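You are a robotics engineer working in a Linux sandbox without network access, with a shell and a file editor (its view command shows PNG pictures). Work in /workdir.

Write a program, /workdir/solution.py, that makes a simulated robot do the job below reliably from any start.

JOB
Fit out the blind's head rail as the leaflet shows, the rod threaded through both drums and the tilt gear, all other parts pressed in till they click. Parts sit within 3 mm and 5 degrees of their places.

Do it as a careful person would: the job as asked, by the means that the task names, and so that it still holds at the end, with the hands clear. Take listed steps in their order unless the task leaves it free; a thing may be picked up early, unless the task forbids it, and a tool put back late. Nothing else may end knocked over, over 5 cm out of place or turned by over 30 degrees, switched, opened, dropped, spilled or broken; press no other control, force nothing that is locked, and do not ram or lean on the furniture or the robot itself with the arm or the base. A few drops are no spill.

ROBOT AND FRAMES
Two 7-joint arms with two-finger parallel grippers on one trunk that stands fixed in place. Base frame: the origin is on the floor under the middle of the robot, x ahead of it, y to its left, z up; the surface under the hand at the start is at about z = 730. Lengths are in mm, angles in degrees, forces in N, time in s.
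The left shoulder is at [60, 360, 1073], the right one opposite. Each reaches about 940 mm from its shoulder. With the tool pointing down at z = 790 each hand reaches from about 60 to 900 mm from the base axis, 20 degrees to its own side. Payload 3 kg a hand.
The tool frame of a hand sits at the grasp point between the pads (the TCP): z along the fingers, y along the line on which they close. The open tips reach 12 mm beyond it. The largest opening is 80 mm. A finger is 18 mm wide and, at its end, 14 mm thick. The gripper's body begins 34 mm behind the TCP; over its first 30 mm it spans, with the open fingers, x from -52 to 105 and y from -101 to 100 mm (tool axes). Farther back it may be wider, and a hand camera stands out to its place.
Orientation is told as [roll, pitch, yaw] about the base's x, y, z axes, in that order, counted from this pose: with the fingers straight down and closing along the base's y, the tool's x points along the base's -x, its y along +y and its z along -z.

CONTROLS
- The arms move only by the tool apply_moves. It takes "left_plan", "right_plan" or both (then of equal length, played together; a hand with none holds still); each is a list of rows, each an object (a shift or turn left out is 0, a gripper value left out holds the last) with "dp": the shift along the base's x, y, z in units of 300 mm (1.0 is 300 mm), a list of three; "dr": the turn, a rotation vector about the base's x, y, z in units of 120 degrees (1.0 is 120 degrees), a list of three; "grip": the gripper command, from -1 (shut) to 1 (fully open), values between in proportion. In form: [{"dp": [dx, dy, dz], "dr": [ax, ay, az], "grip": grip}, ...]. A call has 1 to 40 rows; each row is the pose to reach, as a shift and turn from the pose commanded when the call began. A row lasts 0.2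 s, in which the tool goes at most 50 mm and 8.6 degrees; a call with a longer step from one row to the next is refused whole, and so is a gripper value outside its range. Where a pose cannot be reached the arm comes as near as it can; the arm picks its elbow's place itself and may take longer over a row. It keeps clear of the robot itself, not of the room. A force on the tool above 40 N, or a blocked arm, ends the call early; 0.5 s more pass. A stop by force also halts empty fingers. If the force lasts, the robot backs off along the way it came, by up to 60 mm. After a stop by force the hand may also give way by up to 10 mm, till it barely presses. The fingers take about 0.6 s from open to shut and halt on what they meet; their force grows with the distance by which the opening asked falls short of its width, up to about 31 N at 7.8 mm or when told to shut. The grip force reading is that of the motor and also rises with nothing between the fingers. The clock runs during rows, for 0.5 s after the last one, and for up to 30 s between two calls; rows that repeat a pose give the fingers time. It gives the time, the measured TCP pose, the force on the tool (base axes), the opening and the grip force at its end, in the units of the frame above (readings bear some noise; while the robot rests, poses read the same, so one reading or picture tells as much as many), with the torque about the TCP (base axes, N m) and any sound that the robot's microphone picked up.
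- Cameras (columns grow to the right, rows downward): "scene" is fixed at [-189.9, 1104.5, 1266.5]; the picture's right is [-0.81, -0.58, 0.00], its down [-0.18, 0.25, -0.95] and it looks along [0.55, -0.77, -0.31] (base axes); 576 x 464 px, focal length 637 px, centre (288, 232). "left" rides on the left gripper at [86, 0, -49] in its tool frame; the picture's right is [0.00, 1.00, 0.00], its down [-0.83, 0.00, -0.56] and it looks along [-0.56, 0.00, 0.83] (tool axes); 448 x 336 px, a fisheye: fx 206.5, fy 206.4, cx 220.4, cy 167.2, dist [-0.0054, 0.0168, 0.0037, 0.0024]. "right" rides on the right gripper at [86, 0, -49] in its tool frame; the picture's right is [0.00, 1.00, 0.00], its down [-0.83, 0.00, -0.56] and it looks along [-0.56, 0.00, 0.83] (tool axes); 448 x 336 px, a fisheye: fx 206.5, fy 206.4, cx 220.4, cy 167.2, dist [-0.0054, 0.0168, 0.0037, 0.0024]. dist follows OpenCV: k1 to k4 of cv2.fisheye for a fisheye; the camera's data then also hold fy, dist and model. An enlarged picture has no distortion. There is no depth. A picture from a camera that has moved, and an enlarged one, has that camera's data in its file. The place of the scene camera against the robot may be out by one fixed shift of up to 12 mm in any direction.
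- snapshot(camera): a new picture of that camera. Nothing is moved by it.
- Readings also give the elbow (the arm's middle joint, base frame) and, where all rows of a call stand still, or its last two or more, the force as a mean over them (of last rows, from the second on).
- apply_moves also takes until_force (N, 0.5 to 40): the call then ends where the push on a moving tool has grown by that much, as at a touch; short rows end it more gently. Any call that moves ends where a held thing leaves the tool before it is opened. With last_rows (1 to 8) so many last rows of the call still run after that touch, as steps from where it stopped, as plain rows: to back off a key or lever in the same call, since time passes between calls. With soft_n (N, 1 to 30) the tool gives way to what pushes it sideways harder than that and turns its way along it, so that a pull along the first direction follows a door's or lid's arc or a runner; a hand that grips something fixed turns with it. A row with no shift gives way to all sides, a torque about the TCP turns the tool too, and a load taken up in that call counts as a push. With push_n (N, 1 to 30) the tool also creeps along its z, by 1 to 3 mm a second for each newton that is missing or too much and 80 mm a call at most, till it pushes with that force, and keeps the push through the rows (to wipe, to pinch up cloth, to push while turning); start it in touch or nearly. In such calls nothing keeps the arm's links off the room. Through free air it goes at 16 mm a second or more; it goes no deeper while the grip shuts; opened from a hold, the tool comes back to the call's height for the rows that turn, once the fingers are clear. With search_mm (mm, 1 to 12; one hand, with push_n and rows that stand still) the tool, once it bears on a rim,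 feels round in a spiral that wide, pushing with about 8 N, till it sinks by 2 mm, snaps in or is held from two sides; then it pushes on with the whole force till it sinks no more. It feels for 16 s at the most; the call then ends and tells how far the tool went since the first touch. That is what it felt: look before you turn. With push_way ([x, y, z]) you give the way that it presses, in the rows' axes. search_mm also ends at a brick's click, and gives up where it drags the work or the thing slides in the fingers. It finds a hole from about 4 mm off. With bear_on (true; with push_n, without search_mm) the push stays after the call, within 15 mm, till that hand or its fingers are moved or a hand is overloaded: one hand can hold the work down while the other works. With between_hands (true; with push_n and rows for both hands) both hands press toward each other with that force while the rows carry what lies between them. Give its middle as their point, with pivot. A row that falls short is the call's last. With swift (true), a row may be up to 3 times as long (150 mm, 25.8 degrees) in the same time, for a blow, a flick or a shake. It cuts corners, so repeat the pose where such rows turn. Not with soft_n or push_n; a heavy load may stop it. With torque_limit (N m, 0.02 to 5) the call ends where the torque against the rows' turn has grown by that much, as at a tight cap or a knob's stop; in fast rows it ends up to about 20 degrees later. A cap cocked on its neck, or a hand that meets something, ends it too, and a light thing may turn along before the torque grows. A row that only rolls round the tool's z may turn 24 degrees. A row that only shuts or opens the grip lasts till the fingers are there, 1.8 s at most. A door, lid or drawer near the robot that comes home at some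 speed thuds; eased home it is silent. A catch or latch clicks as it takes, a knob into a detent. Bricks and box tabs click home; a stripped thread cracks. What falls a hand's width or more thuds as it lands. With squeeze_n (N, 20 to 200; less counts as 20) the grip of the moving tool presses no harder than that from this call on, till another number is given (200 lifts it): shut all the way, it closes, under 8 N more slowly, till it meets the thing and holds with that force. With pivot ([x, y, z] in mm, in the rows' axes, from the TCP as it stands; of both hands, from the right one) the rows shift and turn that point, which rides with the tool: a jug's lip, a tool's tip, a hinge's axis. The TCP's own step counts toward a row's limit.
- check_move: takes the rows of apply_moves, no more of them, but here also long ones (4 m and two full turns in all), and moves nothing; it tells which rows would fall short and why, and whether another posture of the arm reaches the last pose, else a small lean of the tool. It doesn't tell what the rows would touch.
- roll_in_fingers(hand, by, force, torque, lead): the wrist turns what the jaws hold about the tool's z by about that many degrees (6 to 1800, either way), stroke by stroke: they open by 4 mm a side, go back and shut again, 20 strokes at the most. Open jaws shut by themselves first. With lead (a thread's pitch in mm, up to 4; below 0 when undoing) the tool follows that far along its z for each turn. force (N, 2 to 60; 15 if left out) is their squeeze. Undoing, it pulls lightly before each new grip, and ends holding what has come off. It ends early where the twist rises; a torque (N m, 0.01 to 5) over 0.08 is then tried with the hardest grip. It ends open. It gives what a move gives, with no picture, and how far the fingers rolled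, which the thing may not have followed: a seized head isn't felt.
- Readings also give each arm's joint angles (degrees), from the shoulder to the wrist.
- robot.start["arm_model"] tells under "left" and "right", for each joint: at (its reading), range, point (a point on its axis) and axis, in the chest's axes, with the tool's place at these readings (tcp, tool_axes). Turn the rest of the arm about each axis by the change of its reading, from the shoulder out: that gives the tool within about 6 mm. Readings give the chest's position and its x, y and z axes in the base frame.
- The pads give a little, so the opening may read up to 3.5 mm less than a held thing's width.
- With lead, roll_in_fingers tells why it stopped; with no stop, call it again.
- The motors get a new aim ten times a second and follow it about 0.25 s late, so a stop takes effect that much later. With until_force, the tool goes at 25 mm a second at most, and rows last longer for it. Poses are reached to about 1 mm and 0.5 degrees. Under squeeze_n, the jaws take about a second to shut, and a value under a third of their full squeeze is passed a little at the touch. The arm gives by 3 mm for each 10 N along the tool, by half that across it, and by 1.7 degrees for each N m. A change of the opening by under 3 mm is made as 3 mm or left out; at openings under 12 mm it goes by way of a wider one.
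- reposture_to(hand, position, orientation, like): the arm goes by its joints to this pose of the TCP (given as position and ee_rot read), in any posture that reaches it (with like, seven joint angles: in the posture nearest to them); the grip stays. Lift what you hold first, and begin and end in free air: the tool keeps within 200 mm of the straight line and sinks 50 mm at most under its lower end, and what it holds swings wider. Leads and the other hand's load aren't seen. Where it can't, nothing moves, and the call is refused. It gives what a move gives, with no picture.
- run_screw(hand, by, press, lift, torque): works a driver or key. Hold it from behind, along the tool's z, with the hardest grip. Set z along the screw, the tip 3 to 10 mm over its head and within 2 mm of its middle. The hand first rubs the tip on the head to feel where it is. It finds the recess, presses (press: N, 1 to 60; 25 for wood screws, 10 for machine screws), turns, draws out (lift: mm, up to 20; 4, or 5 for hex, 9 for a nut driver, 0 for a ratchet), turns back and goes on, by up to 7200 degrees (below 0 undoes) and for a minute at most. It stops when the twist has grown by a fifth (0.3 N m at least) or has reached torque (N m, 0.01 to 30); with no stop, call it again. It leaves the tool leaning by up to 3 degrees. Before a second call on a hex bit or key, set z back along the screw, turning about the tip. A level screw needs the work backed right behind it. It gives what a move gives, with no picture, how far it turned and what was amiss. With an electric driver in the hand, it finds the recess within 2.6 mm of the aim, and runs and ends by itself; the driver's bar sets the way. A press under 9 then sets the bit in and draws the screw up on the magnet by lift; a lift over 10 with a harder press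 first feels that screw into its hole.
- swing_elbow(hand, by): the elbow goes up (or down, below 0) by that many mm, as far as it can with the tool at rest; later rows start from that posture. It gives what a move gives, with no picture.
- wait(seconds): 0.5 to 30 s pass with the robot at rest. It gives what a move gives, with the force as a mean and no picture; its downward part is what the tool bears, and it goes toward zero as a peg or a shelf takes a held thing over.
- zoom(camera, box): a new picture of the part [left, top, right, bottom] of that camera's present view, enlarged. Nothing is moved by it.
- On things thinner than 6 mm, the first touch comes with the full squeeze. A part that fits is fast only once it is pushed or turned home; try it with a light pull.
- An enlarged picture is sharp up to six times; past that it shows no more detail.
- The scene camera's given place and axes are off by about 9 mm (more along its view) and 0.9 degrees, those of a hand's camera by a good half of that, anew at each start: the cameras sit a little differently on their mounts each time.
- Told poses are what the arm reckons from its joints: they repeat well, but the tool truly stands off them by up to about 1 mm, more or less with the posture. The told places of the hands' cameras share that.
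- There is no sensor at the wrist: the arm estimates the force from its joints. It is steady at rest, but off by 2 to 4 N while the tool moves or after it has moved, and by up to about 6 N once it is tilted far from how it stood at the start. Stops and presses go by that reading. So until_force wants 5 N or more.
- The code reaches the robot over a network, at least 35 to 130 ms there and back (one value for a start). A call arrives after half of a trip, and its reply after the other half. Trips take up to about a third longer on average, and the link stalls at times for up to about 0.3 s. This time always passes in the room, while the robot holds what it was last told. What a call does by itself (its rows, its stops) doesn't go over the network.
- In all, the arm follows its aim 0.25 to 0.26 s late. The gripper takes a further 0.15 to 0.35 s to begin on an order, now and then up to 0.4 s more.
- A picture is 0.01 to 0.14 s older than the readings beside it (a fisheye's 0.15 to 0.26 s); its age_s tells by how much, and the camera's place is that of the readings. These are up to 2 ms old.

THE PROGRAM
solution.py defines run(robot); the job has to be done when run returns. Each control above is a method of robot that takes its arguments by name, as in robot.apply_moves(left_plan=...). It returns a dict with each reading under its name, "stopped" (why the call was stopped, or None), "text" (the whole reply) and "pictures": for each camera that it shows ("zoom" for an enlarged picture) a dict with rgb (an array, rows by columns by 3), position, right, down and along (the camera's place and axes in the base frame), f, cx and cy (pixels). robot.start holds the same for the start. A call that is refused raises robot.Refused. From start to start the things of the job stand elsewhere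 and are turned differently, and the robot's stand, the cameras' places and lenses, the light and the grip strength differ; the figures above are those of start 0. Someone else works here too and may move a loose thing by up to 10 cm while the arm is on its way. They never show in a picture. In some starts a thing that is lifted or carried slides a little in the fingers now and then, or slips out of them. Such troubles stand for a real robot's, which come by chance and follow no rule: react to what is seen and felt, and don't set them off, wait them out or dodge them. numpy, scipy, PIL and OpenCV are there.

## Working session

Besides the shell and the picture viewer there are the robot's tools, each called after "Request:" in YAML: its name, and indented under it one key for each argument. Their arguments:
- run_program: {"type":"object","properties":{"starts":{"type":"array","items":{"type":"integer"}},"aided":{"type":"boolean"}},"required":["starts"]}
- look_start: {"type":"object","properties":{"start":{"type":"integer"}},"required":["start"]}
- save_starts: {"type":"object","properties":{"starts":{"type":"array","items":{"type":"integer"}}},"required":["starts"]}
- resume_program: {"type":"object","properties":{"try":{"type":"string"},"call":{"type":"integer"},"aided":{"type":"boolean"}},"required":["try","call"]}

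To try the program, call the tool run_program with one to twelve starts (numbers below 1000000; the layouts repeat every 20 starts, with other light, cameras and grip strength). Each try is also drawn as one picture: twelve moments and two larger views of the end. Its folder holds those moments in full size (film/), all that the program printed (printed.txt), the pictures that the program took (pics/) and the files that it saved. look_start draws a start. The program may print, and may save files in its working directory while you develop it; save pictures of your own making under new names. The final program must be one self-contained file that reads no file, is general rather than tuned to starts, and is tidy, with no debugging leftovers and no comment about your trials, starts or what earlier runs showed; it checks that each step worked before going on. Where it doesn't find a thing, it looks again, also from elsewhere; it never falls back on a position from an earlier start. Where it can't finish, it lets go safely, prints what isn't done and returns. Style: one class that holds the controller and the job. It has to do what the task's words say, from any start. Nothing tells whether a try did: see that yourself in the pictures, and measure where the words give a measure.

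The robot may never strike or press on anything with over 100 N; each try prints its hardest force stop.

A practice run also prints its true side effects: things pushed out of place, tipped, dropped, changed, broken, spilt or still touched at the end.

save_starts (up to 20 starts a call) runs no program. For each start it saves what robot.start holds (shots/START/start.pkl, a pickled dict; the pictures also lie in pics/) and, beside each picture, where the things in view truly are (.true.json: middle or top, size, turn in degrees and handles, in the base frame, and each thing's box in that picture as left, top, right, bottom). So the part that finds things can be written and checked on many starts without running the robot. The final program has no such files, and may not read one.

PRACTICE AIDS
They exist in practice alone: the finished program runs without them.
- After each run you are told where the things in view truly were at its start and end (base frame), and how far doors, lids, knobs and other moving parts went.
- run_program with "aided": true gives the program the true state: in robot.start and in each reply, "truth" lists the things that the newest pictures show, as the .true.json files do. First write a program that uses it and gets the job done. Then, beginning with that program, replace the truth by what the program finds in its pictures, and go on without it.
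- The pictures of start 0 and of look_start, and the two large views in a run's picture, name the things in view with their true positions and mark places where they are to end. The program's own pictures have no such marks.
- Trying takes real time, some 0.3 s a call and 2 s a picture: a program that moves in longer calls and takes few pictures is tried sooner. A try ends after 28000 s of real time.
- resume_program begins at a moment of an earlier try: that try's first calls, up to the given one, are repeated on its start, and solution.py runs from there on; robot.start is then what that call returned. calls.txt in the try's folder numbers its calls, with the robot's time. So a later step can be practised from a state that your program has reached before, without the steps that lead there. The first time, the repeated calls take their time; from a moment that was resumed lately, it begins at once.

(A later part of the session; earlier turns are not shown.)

```bash
cd /workdir && cat dev/src/10_geom.py dev/src/42_arms.py dev/src/45_plans.py
```

```text
"""Fit out a blind's head rail with two arms.

Every thing of the job is modelled as a union of convex pieces. The models are matched to the
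edges in the hand cameras' pictures to find the things, and they also serve to plan grasps that
touch nothing else. Lengths are in mm, angles in degrees, forces in N; poses are 4 x 4 matrices.
"""
import contextlib
import heapq
import itertools
from collections import Counter
from types import SimpleNamespace

import cv2
import numpy as np
from numpy.lib.stride_tricks import sliding_window_view
from scipy.spatial import ConvexHull
from scipy.spatial.transform import Rotation


# ---------------------------------------------------------------- poses

def pose(position=(0, 0, 0), turn=(0, 0, 0)):
    """The pose with that position and rotation vector."""
    matrix = np.eye(4)
    matrix[:3, :3] = cv2.Rodrigues(np.radians(np.asarray(turn, float)))[0]
    matrix[:3, 3] = position
    return matrix


def inverse(matrix):
    return np.linalg.inv(matrix)


def carry(matrix, points):
    return np.asarray(points, float) @ matrix[:3, :3].T + matrix[:3, 3]


def shifted(matrix, shift):
    return pose(shift) @ matrix


def turn_of(matrix):
    return Rotation.from_matrix(matrix[:3, :3]).as_rotvec(degrees=True)


def length(vector):
    return float(np.linalg.norm(vector))


def heading(vector):
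    return float(np.degrees(np.arctan2(vector[1], vector[0])))


def angle_between(a, b):
    return float(np.degrees(np.arccos(np.clip(np.dot(a, b) / length(a) / length(b), -1, 1))))


def tilt_of(matrix):
    return angle_between(matrix[:3, 2], (0, 0, 1))


# ---------------------------------------------------------------- shapes

def box(xs, ys, zs):
    return np.array(list(itertools.product(xs, ys, zs)), float)


def prism(section, ys):
    """A section given in (x, z), drawn out along y."""
    return np.array([(x, y, z) for x, z in section for y in ys], float)


def lathe(profile, z=0.0, sides=20):
    """A profile given in (y, radius), spun round a line along y at height z."""
    angles = np.arange(sides) * 2 * np.pi / sides
    return np.array([(r * np.cos(a), y, z + r * np.sin(a)) for y, r in profile for a in angles])


def both_sides(piece, axis=0):
    return [piece, piece * np.where(np.arange(3) == axis, -1, 1)]


def footed(half_x, half_y, top):
    """A block whose bottom edges are chamfered."""
    return np.vstack([box((2 - half_x, half_x - 2), (1 - half_y, half_y - 1), (0,)),
                      box((-half_x, half_x), (-half_y, half_y), (2, top))])


def depths(shape, points):
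    """How far points (in the shape's frame) lie outside each of its pieces; negative inside."""
    return np.maximum.reduceat(points @ shape.planes[:, :3].T + shape.planes[:, 3], shape.firsts, axis=1)


def make_shape(pieces, marks=(), plain=(), spacing=2.5):
    """A union of convex pieces, with points along its edges and on its skin.

    marks are flat prints that only show edges; plain pieces only hide things and take up room.
    """
    planes, edges, skin = [], [], []
    for number, corners in enumerate([*pieces, *plain, *marks]):
        hull = ConvexHull(corners)
        solid = number < len(pieces) + len(plain)
        if solid:
            planes.append(np.unique(hull.equations.round(5) + 0.0, axis=0))
            for a, b, c in corners[hull.simplices]:
                a, b, c = max(((a, b, c), (b, c, a), (c, a, b)), key=lambda t: length(t[1] - t[2]))
                us, vs = (np.linspace(0, 1, int(length(side) / (2 * spacing)) + 2) for side in (b - a, c - a))
                skin += [a + u * (b - a) + v * (c - a) for u in us for v in vs if u + v < 1.001]
        if solid and number >= len(pieces):
            continue
        normals = hull.equations[:, :3]
        for i, k in itertools.product(range(len(normals)), range(3)):
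            j = hull.neighbors[i, k]
            a, b = corners[np.delete(hull.simplices[i], k)]
            if j < i or normals[i] @ normals[j] > 0.9999 or length(b - a) < 1:
                continue
            count = max(1, round(length(b - a) / spacing))
            edges += [(a + (b - a) * (n + 0.5) / count, (b - a) / length(b - a), normals[i], normals[j])
                      for n in range(count)]
    corners = np.vstack([*pieces, *plain])
    shape = SimpleNamespace(
        pieces=[*pieces, *plain], corners=corners, low=corners.min(0), high=corners.max(0),
        middle=(corners.min(0) + corners.max(0)) / 2, planes=np.vstack(planes),
        firsts=np.cumsum([0] + [len(p) for p in planes[:-1]]), skin=np.unique(np.round(skin, 1), axis=0))
    edges = np.array(edges).reshape(-1, 4, 3)
    point, tangent, one, other = edges.transpose(1, 0, 2)
    cosine = np.sum(one * other, axis=1, keepdims=True)
    keep = np.ones(len(edges), bool)
    for face, beside in ((one, other), (other, one)):
        onward = beside - cosine * face
        onward /= np.linalg.norm(onward, axis=1, keepdims=True)
        keep &= depths(shape, point + 0.4 * onward - 0.03 * face).min(axis=1) > 0
    shape.edges, shape.sharp = edges[keep], cosine[keep, 0] < 0.85
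    return shape


def make_thing(shape, place, name=None):
    return SimpleNamespace(shape=shape, pose=place, name=name)


def middle_of(thing):
    return carry(thing.pose, thing.shape.middle)


def hidden(thing, points, eye):
    """Which of these points the thing hides from the eye."""
    shape, back = thing.shape, inverse(thing.pose)
    points, eye = carry(back, points), carry(back, eye)
    rays = points - eye
    along = np.clip(rays @ (shape.middle - eye) / np.sum(rays * rays, axis=1), 0, 1)
    near = np.linalg.norm(eye + along[:, None] * rays - shape.middle, axis=1) < length(shape.high - shape.middle)
    at_point = points[near] @ shape.planes[:, :3].T + shape.planes[:, 3] + 0.15
    at_eye = shape.planes[:, :3] @ eye + shape.planes[:, 3] + 0.15
    crossing = at_point / np.where(at_point == at_eye, 1e-9, at_point - at_eye)
    enters = np.where(at_point > 0, np.where(at_eye > 0, 2, crossing), 0)
    leaves = np.where((at_point <= 0) & (at_eye > 0), crossing, 1)
    near[near] = np.any(np.maximum.reduceat(enters, shape.firsts, axis=1)
                        < np.minimum.reduceat(leaves, shape.firsts, axis=1), axis=1)
    return near


def clearance(points, things, enough=12.0):
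    """The least distance from the points to the things, counted up to enough."""
    least = enough
    for thing in things:
        local = carry(inverse(thing.pose), points)
        local = local[np.all((local > thing.shape.low - least) & (local < thing.shape.high + least), axis=1)]
        if len(local):
            least = min(least, depths(thing.shape, local).min())
    return float(least)



# ---------------------------------------------------------------- the arms' postures
# These functions take many postures at once, as rows of seven joint angles.

LINKS = [(0, 0, 0), (0, 0, 0), (0, 0, 316), (82.5, 0, 0), (-82.5, 0, 384), (0, 0, 0), (-88, 0, 107)]
JOINT_LOWS = np.array([-164, -99, -164, 36, -164, -33, -209])
JOINT_HIGHS = np.array([164, 99, 164, 174, 164, 179, 119])
JOINT_MARGINS = np.array([12, 10, 12, 5, 12, 8, 10])
PLAIN_JOINTS = np.array([10, -22, 5, 148, 3, 54, 13])
EASY = 0.6


def arm_at(hand, joints):
    """The tool's poses, and the places and axes of the joints."""
    tools, points, axes = np.tile(pose(shoulder(hand)), (len(joints), 1, 1)), [], []
    for number, link in enumerate(LINKS):
        axis = (0, 1, 0) if number % 2 else (0, 0, -SIDE[hand])
        tools[:, :3, 3] += tools[:, :3, :3] @ link
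        tools[:, :3, :3] = tools[:, :3, :3] @ Rotation.from_rotvec(np.radians(np.outer(joints[:, number], axis))).as_matrix()
        points.append(tools[:, :3, 3].copy())
        axes.append(tools[:, :3, :3] @ axis)
    return tools @ pose((0, 0, 100)), np.stack(points, 1), np.stack(axes, 1)


def slopes_of(tools, points, axes):
    """How each joint shifts (m) and turns the tool."""
    return np.dstack([np.cross(axes, tools[:, None, :3, 3] - points) / 1000, axes])


def solved(hand, joints, target, rounds=2):
    """The postures that bring the tool to the target with the least change, which is how the robot picks them."""
    for _ in range(rounds):
        tools, points, axes = arm_at(hand, joints)
        turns = Rotation.from_matrix(target[:3, :3] @ tools[:, :3, :3].transpose(0, 2, 1)).as_rotvec()
        errors, slopes = np.hstack([(target[:3, 3] - tools[:, :3, 3]) / 1000, turns]), slopes_of(tools, points, axes)
        steps = slopes @ np.linalg.solve(slopes.transpose(0, 2, 1) @ slopes + 1e-5 * np.eye(6), errors[..., None])
        steps = np.degrees(steps[..., 0])
        joints = joints + steps / np.maximum(np.abs(steps).max(axis=1, keepdims=True) / 30, 1)
    return joints


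def leeway(hand, joints, obstacles):
    """How well postures keep off the joints' ends, the arm's own shoulder and obstacles: 0 is touching, 1 is ample."""
    _, points, axes = arm_at(hand, joints)
    elbows, wrists = points[:, 3], points[:, 4]
    rooms = list((np.minimum(joints - JOINT_LOWS, JOINT_HIGHS - joints) / JOINT_MARGINS).T)
    rooms += [(np.linalg.norm(wrists - shoulder(hand) - side * axes[:, 1], axis=1) - 165) / 15 for side in (-60, 60)]
    rooms += [(depths(thing.shape, carry(inverse(thing.pose), places)).min(axis=1) - radius) / 25
              for thing in obstacles for places, radius in ((elbows, 112), (wrists, 90))]
    return np.minimum(np.min(rooms, axis=0), 1)


def rehearse(hand, joints, corners, obstacles):
    """Where postures end as the tool goes through these poses, and their least leeway on the way."""
    track = []
    for first, last in zip(corners, corners[1:]):
        for place in poses_between(hand, first, last, 70, 14):
            joints = solved(hand, joints, place)
            track.append(joints)
    return joints, leeway(hand, np.vstack(track), obstacles).reshape(len(track), -1).min(axis=0)


def most_leeway(hand, corners, obstacles):
    """The leeway with which the best of many postures takes the tool through these poses."""
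    start = corners[0]
    bearing, roll = -SIDE[hand] * heading(start[:3, 3] - shoulder(hand)), SIDE[hand] * yaw_and_lean(hand, start)[0] - 45
    seeds = [(bearing + swing, 25, -swing, 135, twist, 35, roll - twist) for swing in range(-75, 76, 25) for twist in (0, -60, 60)]
    joints = solved(hand, np.array(seeds), start, rounds=14)
    there = np.abs(arm_at(hand, joints)[0] - start).max(axis=(1, 2)) < 0.1
    return np.where(there, rehearse(hand, joints, [start, *corners], obstacles)[1], -np.inf).max()


def best_swing(hand, joints, corners, obstacles):
    """The postures, a short step apart, by which an arm should swing round its tool at rest in the first pose
    before it goes through the others; and its leeway then. A plain posture is preferred, and no swing most of all.
    """
    chain, steps = [np.vstack([joints, joints])], np.outer((1, -1), np.ones(7))
    for _ in range(18):
        idle = np.linalg.svd(slopes_of(*arm_at(hand, chain[-1])))[0][..., -1]
        steps = 8 * idle * np.sign(np.sum(idle * steps, axis=1, keepdims=True)) / np.abs(idle).max(axis=1, keepdims=True)
        chain.append(solved(hand, chain[-1] + steps, corners[0]))
    rooms = leeway(hand, np.vstack(chain), obstacles).reshape(-1, 2)
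    ends, least = rehearse(hand, np.vstack(chain), corners, obstacles)
    scores = (least - np.abs(ends[:, [2, 4]]).sum(axis=1) / 400).reshape(-1, 2)
    scores[np.minimum.accumulate(rooms) < min(rooms[0, 0], 0.4) - 0.1] = -np.inf
    scores[0] += 0.2
    count, side = np.unravel_index(scores.argmax(), scores.shape)
    return [postures[side] for postures in chain[count:0:-3]][::-1], least.reshape(-1, 2)[count, side]

# ---------------------------------------------------------------- planning grasps

GRIP_SITES = {  # for putting a part into the rail: the axis that the fingers close along, x and z of the TCP
    'lock': [(1, 0, 22), (1, 8, 22)],
    'gear': [(1, 0, 41), (1, 0, 47), (1, 0, 52)],
    'plug': [(1, 0, 47), (1, 0, 53), (0, 0, 51.5)],
    'cradle': [(1, 6, 24), (1, 14, 36)],
    'drum': [(1, 0, 20), (1, 0, 25)],
    'brace': [(1, 0, 45), (1, 0, 52)],
}
MOST_LEAN = 63
APPROACH = 55
RELEASE = 7
FIRST_GRIP_Y = -27
LAST_GRIP_Y = -138
ROD_GRIP_HEIGHT = 7.0
DRUM_MOUTHS = (-120, 70)
GEAR_MOUTH = 163


def make_grip(shape, axis, place, cost):
    """A way to hold a thing: the tool's pose in the thing's frame, and the width between the pads."""
    return SimpleNamespace(pose=place, width=(shape.high - shape.low)[axis], cost=cost)


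def seating_grips(kind):
    """The grips from above with which a part can go into the rail."""
    return [make_grip(SHAPES[kind], axis, pose((x, 0, z), (0, 0, yaw + 90 * (axis == 0))) @ pose(turn=(0, lean, 0)) @ DOWN,
                      0.25 * rank + abs(lean) / 30)
            for rank, (axis, offset, z) in enumerate(GRIP_SITES[kind])
            for x in {offset, -offset} for yaw in (0, 180) for lean in (0, -12, 12, -24, 24)]


def rod_grip(y, height=ROD_GRIP_HEIGHT):
    """The grip across the rod, with the camera looking toward its leading end."""
    return make_grip(SHAPES['rod'], 0, pose((0, y, height), (0, 0, 90)) @ DOWN, 0)


def turning_grips(part, turn):
    """Grips that keep off the ground both as the part lies and once it has that turn."""
    shape, ups, grips = part.shape, np.array([part.pose[2, :3], turn[2, :3]]), []
    grounds = (shape.corners @ ups.T).min(axis=0)
    pad = box(np.linspace(-8, 8, 7), (0,), np.linspace(-4.5, 11, 7))
    for axis in np.flatnonzero(np.abs(ups).max(axis=0) < 0.6):
        closing, first, second = np.roll(np.eye(3), -axis, axis=0)
        width = (shape.high - shape.low)[axis]
        hand = np.vstack([carry(thing.pose, thing.shape.corners) for thing in gripper(np.eye(4), width + 10)])
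        sites = shape.middle + shift_grid(33, 3)[:, :2] @ [first, second]
        for angle, sign in itertools.product(range(0, 360, 5), (1, -1)):
            frame = pose(turn=closing * angle)
            frame[:3, :3] = frame[:3, :3] @ np.transpose([sign * first, sign * closing, np.cross(first, closing)])
            if np.max(ups @ frame[:3, 2]) > -np.cos(np.radians(MOST_LEAN)):
                continue
            free = sites[np.all(sites @ ups.T + (carry(frame, hand) @ ups.T).min(axis=0) > grounds + 2.5, axis=1)]
            touched = (free[:, None] + carry(frame, pad)).reshape(-1, 3)
            contact = np.min([(depths(shape, touched + side * closing * (width / 2 - 2)).min(axis=1) < 0).reshape(len(free), len(pad))
                              .mean(axis=1) for side in (1, -1)], axis=0)
            costs = 0.6 * (1 - contact) + np.linalg.norm(free + 3 * frame[:3, 2] - shape.middle, axis=1) / 50
            while np.any(contact > 0.18):
                best = np.where(contact > 0.18, costs, np.inf).argmin()
                grips.append(make_grip(shape, axis, shifted(frame, free[best]), costs[best]))
                contact[np.linalg.norm(free - free[best], axis=1) < 13] = 0
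    return grips


def effort(hand, tool):
    """What speaks against a pose of a hand; infinite where it is out of the question."""
    lean, awkward = angle_between(tool[:3, 2], (0, 0, -1)), strain(hand, tool)
    twist = yaw_and_lean(hand, tool)[0] - 45 * SIDE[hand]
    return np.inf if lean > MOST_LEAN or awkward > 1 else (lean / 70) ** 2 + (twist / 280) ** 2 + awkward ** 3


def room_to_take(hand, tool, width, things):
    """The most room that a hand has on its way in to a grip, and the opening that gives it."""
    best = (-np.inf, None)
    for opening in (width + 14, width + 10, width + 6):
        room = room_for(hand, tool, opening, things)
        if room > max(best[0], 0):
            room = min(room, *(room_for(hand, tool @ pose((0, 0, -back)), opening, things) for back in (20, APPROACH)))
        if room < best[0] or room < -5:
            break
        best = room, opening
    return best


def transfers(part, grips, goals, others, least=2.0):
    """The ways to carry a part to one of the goals without touching the others, the best first.

    A goal is a pose of the part and its cost.
    """
    queue, count, takes = [], itertools.count(), {}
    for grip, hand in itertools.product(grips, HANDS):
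        queue.append((grip.cost + effort(hand, part.pose @ grip.pose), next(count), hand, grip, None))
    heapq.heapify(queue)
    while queue and queue[0][0] < np.inf:
        cost, _, hand, grip, goal = heapq.heappop(queue)
        if goal is None:
            room, takes[hand, id(grip)] = room_to_take(hand, part.pose @ grip.pose, grip.width, [*others, part])
            for place, extra in goals if room >= least else ():
                extra += effort(hand, place @ grip.pose) + 0.4 * max(4.5 - room, 0)
                heapq.heappush(queue, (cost + extra, next(count), hand, grip, place))
        elif room_for(hand, goal @ grip.pose, grip.width + RELEASE, others) > 1.2:
            yield SimpleNamespace(part=part, hand=hand, grip=grip, opening=takes[hand, id(grip)], goal=goal)


def path_of(way):
    """The poses that the hand goes through in a transfer, from over the part on."""
    held, back = SimpleNamespace(part=way.part, pose=inverse(way.grip.pose)), pose((0, 0, -APPROACH))
    take, put = way.part.pose @ way.grip.pose, way.goal @ way.grip.pose
    return [raised(take @ back), take @ back, take, raised(take, held), raised(put, held), put, put @ back, raised(put @ back)]


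def free_spots(board, things, near, number=4):
    """Spots on the board with room for a hand all round, those near the given point first."""
    grid = carry(board.pose, box(np.arange(-110, 111, 10), np.arange(-350, 351, 10), (0,)))
    things = [thing for thing in things if thing.name not in ('board', 'table')]
    rooms = np.array([clearance(spot + box((0,), (0,), (6, 21, 40)), things, 75) for spot in grid])
    costs = np.where(rooms > 38, (75 - rooms) / 30 + np.linalg.norm(grid - near, axis=1) / 700, np.inf)
    spots = []
    while len(spots) < number and costs.min() < np.inf:
        spots.append((grid[costs.argmin()], costs.min()))
        costs[np.linalg.norm(grid - spots[-1][0], axis=1) < 90] = np.inf
    return spots


def stands_on(shape, turn, spots):
    """Goals that lay a thing with that turn, at any yaw, on one of the spots."""
    return [(resting(shape, pose(turn=(0, 0, yaw)) @ turn, spot, BOARD_Z), cost + 0.1 * (yaw % 180 > 0))
            for spot, cost in spots for yaw in range(0, 360, 30)]


def better_turns(part):
    """How a part may be laid down on its way to standing: upright, else on the faces that it can be tipped onto."""
    flats = [pose(turn=turn) for turn in ((90, 0, 0), (-90, 0, 0), (0, 90, 0), (0, -90, 0), (180, 0, 0))]
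    if part.name == 'drum':
        return [np.eye(4), max(flats[:2], key=lambda flat: flat[2, :3] @ part.pose[2, :3])]
    return [np.eye(4)] + sorted(flats, key=lambda flat: 2 * (flat[2, 2] < -0.5) - flat[2, :3] @ part.pose[2, :3])
```

```bash
cd /workdir && cat dev/src/40_grips.py dev/src/50_job.py
```

```text
# ---------------------------------------------------------------- the hands

HANDS = ('left', 'right')
SIDE = {'left': 1, 'right': -1}
DOWN = np.diag([-1.0, 1.0, -1.0, 1.0])
CAMERA_AT = np.array([86.0, 0.0, -49.0])
CAMERA_DIP = 55.8
ROOMY = 255.0
CLEAR_Z = BOARD_Z + 70
OVER_RAIL_Z = BOARD_Z + 57
IN_RAIL_Z = BOARD_Z + 32
GUARD = 12.0
FEED = 20.0
PRESS = 29.0


def shoulder(hand):
    return np.array([60.0, 360.0 * SIDE[hand], 1073.0])


def gripper(tool, opening):
    """The fingers and the palm of a hand as things."""
    fingers = [make_thing(SHAPES['finger'], tool @ pose(turn=(0, 0, yaw)) @ pose((0, opening / 2, 0))) for yaw in (0, 180)]
    return fingers + [make_thing(SHAPES['palm'], tool)]


def raised(tool, held=None):
    """The pose straight over this one at which the hand and what it holds clear all that is on the board."""
    things = gripper(tool, 80) + [make_thing(SHAPES['camera'], tool)]
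    if held:
        things.append(make_thing(held.part.shape, tool @ held.pose))
    lowest = min(carry(thing.pose, thing.shape.corners)[:, 2].min() for thing in things)
    return shifted(tool, (0, 0, max(CLEAR_Z - lowest, 0)))


def wrist_of(hand, tool):
    """Where the wrist joint is expected: behind the tool and off its axis, toward the elbow."""
    behind = carry(tool, (0, 0, -207))
    elbow = shoulder(hand) + (behind - shoulder(hand)) * (0.35, 0.35, 0) + (0, 0, 230)
    aside = np.cross(tool[:3, 2], np.cross(elbow - behind, tool[:3, 2]))
    return behind + 88 * aside / max(length(aside), 1e-6)


def room_for(hand, tool, opening, things):
    """How far a hand in that pose keeps from the things."""
    parts = [*gripper(tool, opening), make_thing(SHAPES['camera'], tool)]
    points = np.vstack([carry(part.pose, part.shape.skin) for part in parts])
    return min(clearance(points, things), clearance(wrist_of(hand, tool)[None], things, 75) - 60)


def yaw_and_lean(hand, tool):
    """A tool's turn as a yaw from the middle of the wrist's range, that middle, and a lean."""
    axis = np.cross((0, 0, 1), -tool[:3, 2])
    lean = axis / max(length(axis), 1e-9) * angle_between(tool[:3, 2], (0, 0, -1))
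    middle = heading(tool[:3, 3] - shoulder(hand)) - 45 * SIDE[hand]
    return (heading((pose(turn=-lean) @ tool @ DOWN)[:, 0]) - middle + 180) % 360 - 180, middle, lean


def strain(hand, tool):
    """How awkward a pose is for an arm: 0 is easy, over 1 is out of the question."""
    yaw, _, _ = yaw_and_lean(hand, tool)
    reach = wrist_of(hand, tool) - shoulder(hand)
    return max(abs(yaw) / 150, (length(reach) - 450) / 260, (ROOMY - length(reach[:2])) / 68, 0)


def eased(hand, tool):
    """The pose moved out till the wrist is not cramped against the shoulder."""
    reach = (wrist_of(hand, tool) - shoulder(hand)) * (1, 1, 0)
    return shifted(tool, reach * max(ROOMY / length(reach) - 1, 0))


def poses_between(hand, first, last, step, turn_step=8.0):
    """Poses on the straight way to last, turning the way round that the wrist allows."""
    (yaw0, middle0, lean0), (yaw1, middle1, lean1) = yaw_and_lean(hand, first), yaw_and_lean(hand, last)
    start = np.array([*first[:3, 3], *lean0, yaw0 + middle0])
    change = np.array([*last[:3, 3], *lean1, yaw1 + middle1]) - start
    count = int(max(length(change[:3]) / step, (length(change[3:6]) + abs(change[6])) / turn_step)) + 1
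    stages = (start + change * k / count for k in range(1, count + 1))
    return [pose(stage[:3], stage[3:6]) @ pose(turn=(0, 0, stage[6])) @ DOWN for stage in stages]


def row_to(origin, target):
    return {'dp': ((target[:3, 3] - origin[:3, 3]) / 300).tolist(), 'dr': (turn_of(target @ inverse(origin)) / 120).tolist()}


def viewing(point, distance, bearing, dip):
    """The tool's pose from which its camera looks at the point along that bearing, down by dip."""
    ahead = carry(pose(turn=(0, 0, bearing)) @ pose(turn=(0, dip, 0)), (distance, 0, 0))
    turn = pose(turn=(0, 0, bearing)) @ pose(turn=(0, dip - CAMERA_DIP, 0)) @ DOWN
    return shifted(turn, point - ahead - carry(turn, CAMERA_AT))


def mount_error(numbers):
    """The shift and turn of a camera on its mount, in the tool's frame."""
    return pose(CAMERA_AT) @ pose(numbers[:3], numbers[3:6]) @ pose(-CAMERA_AT)


# ---------------------------------------------------------------- the controller and the job

class RailFitter:
    """Finds the parts and fits them into the rail in the leaflet's order."""

    def __init__(self, robot):
        self.robot = robot
        self.readings = robot.start
        self.clicks = 0
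        self.mounts = {hand: np.eye(4) for hand in HANDS}
        self.casts = {hand: np.zeros(2) for hand in HANDS}
        self.lenses = {}
        self.board = self.rail = self.rests = self.table = None
        self.fixtures, self.loose, self.fitted = [], [], []
        self.held = self.lost = None
        self.steps = list(STEPS)
        self.mishaps = 0

    # ---- moving

    def tool(self, hand):
        turn = Rotation.from_euler('xyz', self.readings[f'{hand}_ee_rot'], degrees=True).as_rotvec(degrees=True)
        return pose(self.readings[f'{hand}_position'], turn) @ DOWN

    def opening(self, hand):
        return self.readings[f'{hand}_opening']

    def holds(self, hand):
        """What that hand holds, if anything."""
        return self.held if self.held and self.held.hand == hand else None

    def obstacles(self):
        """The tall things that a whole arm has to keep off."""
        return [thing for thing in self.fixtures if thing.name in ('leaflet', 'table')]

    def play(self, plans, **options):
        """Plays rows on one or both arms; tells whether they ran to their end."""
        count = max(len(rows) for rows in plans.values())
        plans = {f'{hand}_plan': rows + rows[-1:] * (count - len(rows)) for hand, rows in plans.items()}
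        self.readings = self.robot.apply_moves(**plans, **options)
        heard = [line for line in self.readings['text'].splitlines() if line.startswith('heard')]
        self.clicks += any('snap' in line or 'click' in line for line in heard)
        return not self.readings['stopped'] and 'out of reach' not in self.readings['text']

    def follow(self, ways, step=45.0, opening=None, **options):
        """Moves each hand through its poses, straight from one to the next; tells whether all arrived."""
        pending = {}
        for hand, targets in ways.items():
            pending[hand] = []
            for first, last in zip([self.tool(hand), *targets], targets):
                pending[hand] += poses_between(hand, first, last, step) + [last]
        grip = {} if opening is None else {'grip': min(opening / 40 - 1, 1.0)}
        while pending:
            plans = {hand: [{**row_to(self.tool(hand), place), **grip} for place in places[:40]] for hand, places in pending.items()}
            if not self.play(plans, **options):
                return False
            pending = {hand: places[40:] for hand, places in pending.items() if places[40:]}
        return True

    def move(self, hand, *targets, **options):
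        """A move through free air, which has to succeed."""
        if self.follow({hand: list(targets)}, **options):
            return
        if self.readings['stopped'] or length(self.tool(hand)[:3, 3] - targets[-1][:3, 3]) > 2:
            raise RuntimeError(f'the {hand} hand was stopped: {self.readings["stopped"] or "out of reach"}')

    def trim(self, hand, target):
        """Takes out what a move has left of its error."""
        for _ in range(3):
            error = inverse(self.tool(hand)) @ target
            if length(error[:3, 3]) < 0.35 and length(turn_of(error)) < 0.2:
                return
            self.move(hand, target)

    def set_opening(self, hand, opening):
        for _ in range(2):
            self.play({hand: [{'grip': min(opening / 40 - 1, 1.0)}] * 2})
            if opening == 0 or abs(self.opening(hand) - opening) < 2:
                return

    def route(self, hand, first, last):
        """Poses that lead over all things from first to last, round the leaflet if need be."""
        ends = [raised(end, self.holds(hand)) for end in (first, last)]
        tall = [thing for thing in self.fixtures if thing.name == 'leaflet']
        for retreat in (0, 60, 130):
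            corners = [shifted(end, (-retreat, 0, retreat / 2)) for end in ends]
            straight = poses_between(hand, *corners, 90, 32)
            way = [raised(place, self.holds(hand)) for place in straight]
            if all(room_for(hand, place, 80, tall) > 10 for place in way[:-1]):
                break
        lift = max(high[2, 3] - low[2, 3] for high, low in zip(way, straight))
        way = [ends[0], *(shifted(corner, (0, 0, lift)) for corner in corners), ends[1], last]
        return [place for before, place in zip([first, *way], way) if not np.allclose(before, place, atol=1e-3)] or [last]

    def reposture(self, hand, tool, joints):
        """Goes to a pose by the joints, in the posture nearest to these; tells whether it could."""
        turn = Rotation.from_matrix((tool @ DOWN)[:3, :3]).as_euler('xyz', degrees=True)
        try:
            self.readings = self.robot.reposture_to(hand=hand, position=tool[:3, 3].tolist(), orientation=turn.tolist(),
                                                    like=joints.tolist())
        except self.robot.Refused:
            return False
        return not self.readings['stopped']

    def ready_for(self, hand, corners):
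        """Lifts a hand and swings its arm round it, if that eases the way through these poses; gives the leeway there."""
        tool, joints = self.tool(hand), np.array([self.readings[f'{hand}_joint angles']])
        high = shifted(raised(tool, self.holds(hand)), (0, 0, 20))
        joints, _ = rehearse(hand, joints, [tool, high], self.obstacles())
        postures, least = best_swing(hand, joints, [high, *corners], self.obstacles())
        if postures:
            self.follow({hand: [high]})
        for posture in postures:
            if not self.reposture(hand, high, posture):
                break
        return least

    def glide(self, hand, target, onward=(), **options):
        """Moves a hand over all things to the target, where it takes on a posture that suits the poses to come."""
        if self.ready_for(hand, self.route(hand, self.tool(hand), target)) < -0.3 and not self.holds(hand):
            self.follow({hand: [shifted(raised(self.tool(hand)), (0, 0, 50))]})
            self.reposture(hand, pose((450, 250 * SIDE[hand], 1030)) @ DOWN, PLAIN_JOINTS)
            self.ready_for(hand, self.route(hand, self.tool(hand), target))
        self.move(hand, *self.route(hand, self.tool(hand), target), **options)
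        if onward:
            self.ready_for(hand, [target, *onward])
            if length(self.tool(hand)[:3, 3] - target[:3, 3]) > 5:
                self.move(hand, target)

    def park(self, hand):
        """Puts an idle hand out of the other's way, short of the wall."""
        wall = carry(self.board.pose, (0, WALL_Y, 0))[1]
        place = pose((580, max(510 * SIDE[hand], wall + 150), 1040)) @ DOWN
        if length(self.tool(hand)[:3, 3] - place[:3, 3]) > 20 and not self.holds(hand):
            self.glide(hand, place)

    def travel(self, hand, target, onward=(), **options):
        self.park(HANDS[1 - HANDS.index(hand)])
        self.glide(hand, target, onward, **options)

    def look_at(self, hand, point, distance, bearing, dip):
        """Puts a hand's camera where it sees the point along that bearing, down by dip."""
        tool = eased(hand, viewing(point, distance, bearing, dip))
        if not np.allclose(self.tool(hand), tool, atol=1.5) or length(turn_of(inverse(tool) @ self.tool(hand))) > 2:
            self.travel(hand, tool, opening=80)

    # ---- looking

    def view_of(self, hand, picture):
        """A picture with its camera's true pose, and the hand's own fingers as what may hide things."""
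        eye, tool = pose(picture['position']), self.tool(hand)
        eye[:3, :3] = Rotation.from_matrix(np.transpose([picture[axis] for axis in ('right', 'down', 'along')])).as_matrix()
        rgb = np.asarray(picture['rgb'], np.uint8)
        return SimpleNamespace(
            rgb=rgb, tensor=edge_tensor(rgb), cast=self.casts[hand], colours={}, tool=tool,
            eye=tool @ self.mounts[hand] @ inverse(tool) @ eye, lens=picture.get('dist'),
            centre=np.array([picture['cx'], picture['cy']]) - 0.5, focal=(picture['f'], picture.get('fy', picture['f'])),
            blinds=[thing for each in HANDS for thing in gripper(self.tool(each), self.opening(each))])

    def snapshot(self, hand):
        self.lenses[hand] = self.view_of(hand, self.robot.snapshot(camera=hand)['pictures'][hand])
        return self.lenses[hand]

    def aimed(self, hand):
        """A hand's last wide view, moved to where its camera is now."""
        wide = self.lenses[hand]
        return SimpleNamespace(**{**vars(wide), 'eye': self.tool(hand) @ inverse(wide.tool) @ wide.eye})

    def sees(self, hand, point):
        return in_frame(self.aimed(hand), project(self.aimed(hand), [point])[0], 8)

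    def zoom(self, hand, point, radius):
        """An enlarged view of what lies within the radius round the point."""
        wide = self.aimed(hand)
        size = np.array(wide.rgb.shape[1::-1])
        half = np.clip(wide.focal[0] * np.arctan(radius / length(point - wide.eye[:3, 3])), 38, 160)
        pixel = np.clip(project(wide, [point])[0], half, size - half)
        frame = [int(value) for value in (*(pixel - half), *(pixel + half))]
        return self.view_of(hand, self.robot.zoom(camera=hand, box=frame)['pictures']['zoom'])

    def around(self, *apart):
        """All things but those named."""
        return [thing for thing in self.fixtures + self.fitted + self.loose if not any(thing is one for one in apart)]

    # ---- getting to know the cameras and the work place

    def overview(self, middle, dip=76):
        """Wide views of both hands from high over the board."""
        tools = {hand: eased(hand, viewing(carry(middle, (10, aside, 385)), 0, heading(middle[:, 0]), dip))
                 for hand, aside in (('left', 270), ('right', -130))}
        for hand in sorted(HANDS, key=lambda hand: SIDE[hand] * (self.tool(hand) - tools[hand])[1, 3]):
            self.glide(hand, tools[hand], opening=80)
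        return [self.snapshot(hand) for hand in HANDS]

    def find_board(self):
        """Finds the board, and the cameras' places on their mounts from their own finger pads."""
        views = []
        for middle in ((420, -50), (540, -110), (420, 70)):
            for hand, view in zip(HANDS, self.overview(pose((*middle, BOARD_Z)), 80)):
                self.casts[hand] = cast_of(view)
                self.mounts[hand] = self.pads_error(view) @ self.mounts[hand]
                views.append(self.snapshot(hand))
            place = board_from(views)
            if place is not None:
                break
        else:
            raise RuntimeError('the work board is not in sight')
        place = refine(SHAPES['board'], place, views, (8, 8, 0, 0, 0, 1), reaches=(14, 10, 6, 4))
        self.board = make_thing(SHAPES['board'], place, 'board')
        self.rail = make_thing(SHAPES['rail'], place @ pose(RAIL_ON_BOARD), 'rail')
        self.rests = make_thing(SHAPES['rests'], place, 'rests')
        self.table = make_thing(SHAPES['table'], place, 'table')
        self.fixtures = [self.board, self.rail, self.rests, self.table]

    @staticmethod
    def pads_error(view):
        """The camera's shift that explains where it sees the open finger pads."""
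        view = SimpleNamespace(**{**vars(view), 'blinds': []})
        ray = -CAMERA_AT / length(CAMERA_AT)
        shifts = shift_grid(18, 0.7) @ [np.cross(ray, (0, 1, 0)), (0, 1, 0), ray] @ view.tool[:3, :3].T
        places = [view.tool @ pose(depth * ray) for depth in range(-17, 18, 2)]
        places = search(SHAPES['pads'], places, shifts, [view], kind='gear', cell=0.7, keep=5)
        place, score = best_fit(SHAPES['pads'], places, [view], (5, 5, 5, 0, 0, 0), reaches=(2, 1.5, 1))
        return pose(-(inverse(view.tool) @ place)[:3, 3]) if score > 0.4 else np.eye(4)

    def calibrate(self, hand):
        """Measures a camera's mount from its finger pads and from four views of the rail; gives the rail's pose."""
        rail, shape = self.rail.pose, self.rail.shape
        aim = np.array([0, 120.0 * SIDE[hand], 8])
        bearing = heading(carry(rail, aim) - shoulder(hand))
        views = []
        for turn, dip in ((0, 90), (70 * SIDE[hand], 60), (0, 60), (-90 * SIDE[hand], 60)):
            self.look_at(hand, carry(rail, aim), 215, bearing + turn, dip)
            views.append(self.zoom(hand, carry(self.tool(hand), (-25, 0, 80)), 125))

        def seen(index):
            tool, own = views[index].tool, slice(10 + 6 * index, 16 + 6 * index)
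            return lambda n: (tool @ inverse(mount_error(n[own]) @ mount_error(n)) @ inverse(tool)
                              @ rail @ pose(n[6:9], (0, 0, n[9])))

        spread = np.array([0.8] * 3 + [0.4] * 3 + [8, 8, 0.5, 1] + ([0.4] * 3 + [0.1] * 3) * len(views))
        marks, slopes, offsets = aim + box((0,), (-60, 60), (0,)), [], []
        for index, view in enumerate(views):
            places = search(shape, [rail @ pose((0, y, 0)) for y in range(-16, 17, 2)],
                            np.outer(np.arange(-14, 15), rail[:3, 0]), [view], view.blinds, cell=1.0, keep=6)
            place, score = best_fit(shape, places, [view], (3, 3, 1, 0.2, 0.2, 1), reaches=(2.5, 1.5, 1))
            if score > 0.5:
                before = project(view, carry(rail, marks))
                offsets += list((project(view, carry(place, marks)) - before).ravel())
                slopes += list(np.transpose([(project(view, carry(seen(index)(step), marks)) - before).ravel() * 100
                                             for step in np.eye(len(spread)) / 100]))
        if len(offsets) < 8:
            raise RuntimeError('the rail does not show where its jig is')
        slopes = np.array(slopes)
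        start = np.linalg.solve(slopes.T @ slopes + np.diag(0.4 / spread ** 2), slopes.T @ offsets)
        sightings = [(shape, view, seen(index), view.blinds) for index, view in enumerate(views)]
        sightings += [(SHAPES['pads'], view, lambda n, tool=view.tool: tool @ inverse(mount_error(n)), []) for view in views]
        numbers = fit_edges(sightings, spread, (2.5, 2, 1.5, 1, 1), start)
        self.mounts[hand] = mount_error(numbers) @ self.mounts[hand]
        return rail @ pose(numbers[6:9], (0, 0, numbers[9]))

    def prepare(self):
        self.find_board()
        rails = [self.calibrate(hand) for hand in HANDS]
        ends = [carry(rail, (0, 120 * SIDE[hand], 0)) for hand, rail in zip(HANDS, rails)]
        self.rail.pose = pose((*np.mean(ends, axis=0)[:2], BOARD_Z), (0, 0, heading(ends[0] - ends[1]) - 90))
        self.board.pose = self.rests.pose = self.rail.pose @ inverse(pose(RAIL_ON_BOARD))

    def forget(self, part):
        self.loose = [thing for thing in self.loose if thing is not part]

    def missing(self):
        """The kinds of the parts that are still to be fitted and whose places aren't known."""
        return Counter(kind for kind, _ in self.steps) - Counter(part.name for part in self.loose)

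    def survey(self, needed):
        """Finds the leaflet and the loose parts, looking again from elsewhere while the needed kind is missing."""
        for shift, dip, groups in (((0, 0, 0), 76, 3), ((-60, 90, -40), 70, 4), ((60, -110, -40), 90, 4)):
            views = self.overview(self.board.pose @ pose(shift), dip)
            if not any(thing.name == 'leaflet' for thing in self.fixtures):
                place, clearness = leaflet_from(views, self.board)
                if clearness > 0.6:
                    self.fixtures.append(make_thing(SHAPES['leaflet'], place, 'leaflet'))
            self.loose = [part for part in self.loose if colour_share(part.name, part.pose, views, self.around(part)) > 0.2]
            close_ups = {}
            for kind in sorted(self.missing(), key=SEARCH_ORDER.index):
                self.loose += self.find_rod(views) if kind == 'rod' else self.find(kind, views, close_ups, groups)
            if not self.missing() or (groups > 3 and needed not in self.missing()):
                break

    def find_rod(self, views):
        known = self.around(self.rail, self.board, self.table)
        place = rod_from(views, self.board, known)
        if place is None:
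            return []
        return [make_thing(SHAPES['rod'], refine(SHAPES['rod'], place, views, (5, 0, 0, 0, 0, 2), known, (8, 5, 4)), 'rod')]

    def find(self, kind, views, close_ups, groups):
        """The missing parts of a kind, from close-ups of the likely spots in the wide views."""
        count, found = self.missing()[kind], []
        known = self.around(self.rests, self.board, self.table)
        spots = [(spot, groups) for spot in likely_spots(views, kind, self.board, known, count + 4)]
        if self.lost and self.lost.name == kind:
            x, y, _ = carry(inverse(self.rail.pose), middle_of(self.lost))
            in_rail = [(carry(self.rail.pose, (0, y + step, 10)), 4) for step in (0, 50, -50) if abs(x) < 70]
            spots = spots[:1] + in_rail + spots[1:]
        for spot, tried in spots:
            near = next((key for key in close_ups if length(spot - key) < 15), tuple(spot))
            if near not in close_ups:
                close_ups[near] = [self.zoom(hand, spot, 72) for hand in HANDS if self.sees(hand, spot)]
            place, score = identify(kind, spot, close_ups[near], self.around(), tried)
            if score > 0.6:
                found.append((score, make_thing(SHAPES[kind], settle(kind, place, close_ups[near], self.around()), kind)))
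                found.sort(key=lambda pair: -pair[0])
                found = [pair for k, pair in enumerate(found)
                         if all(length(middle_of(pair[1]) - middle_of(other)) > 20 for _, other in found[:k])]
            if sum(score > SURE for score, _ in found) >= count:
                break
        return [part for _, part in found[:count]]
```

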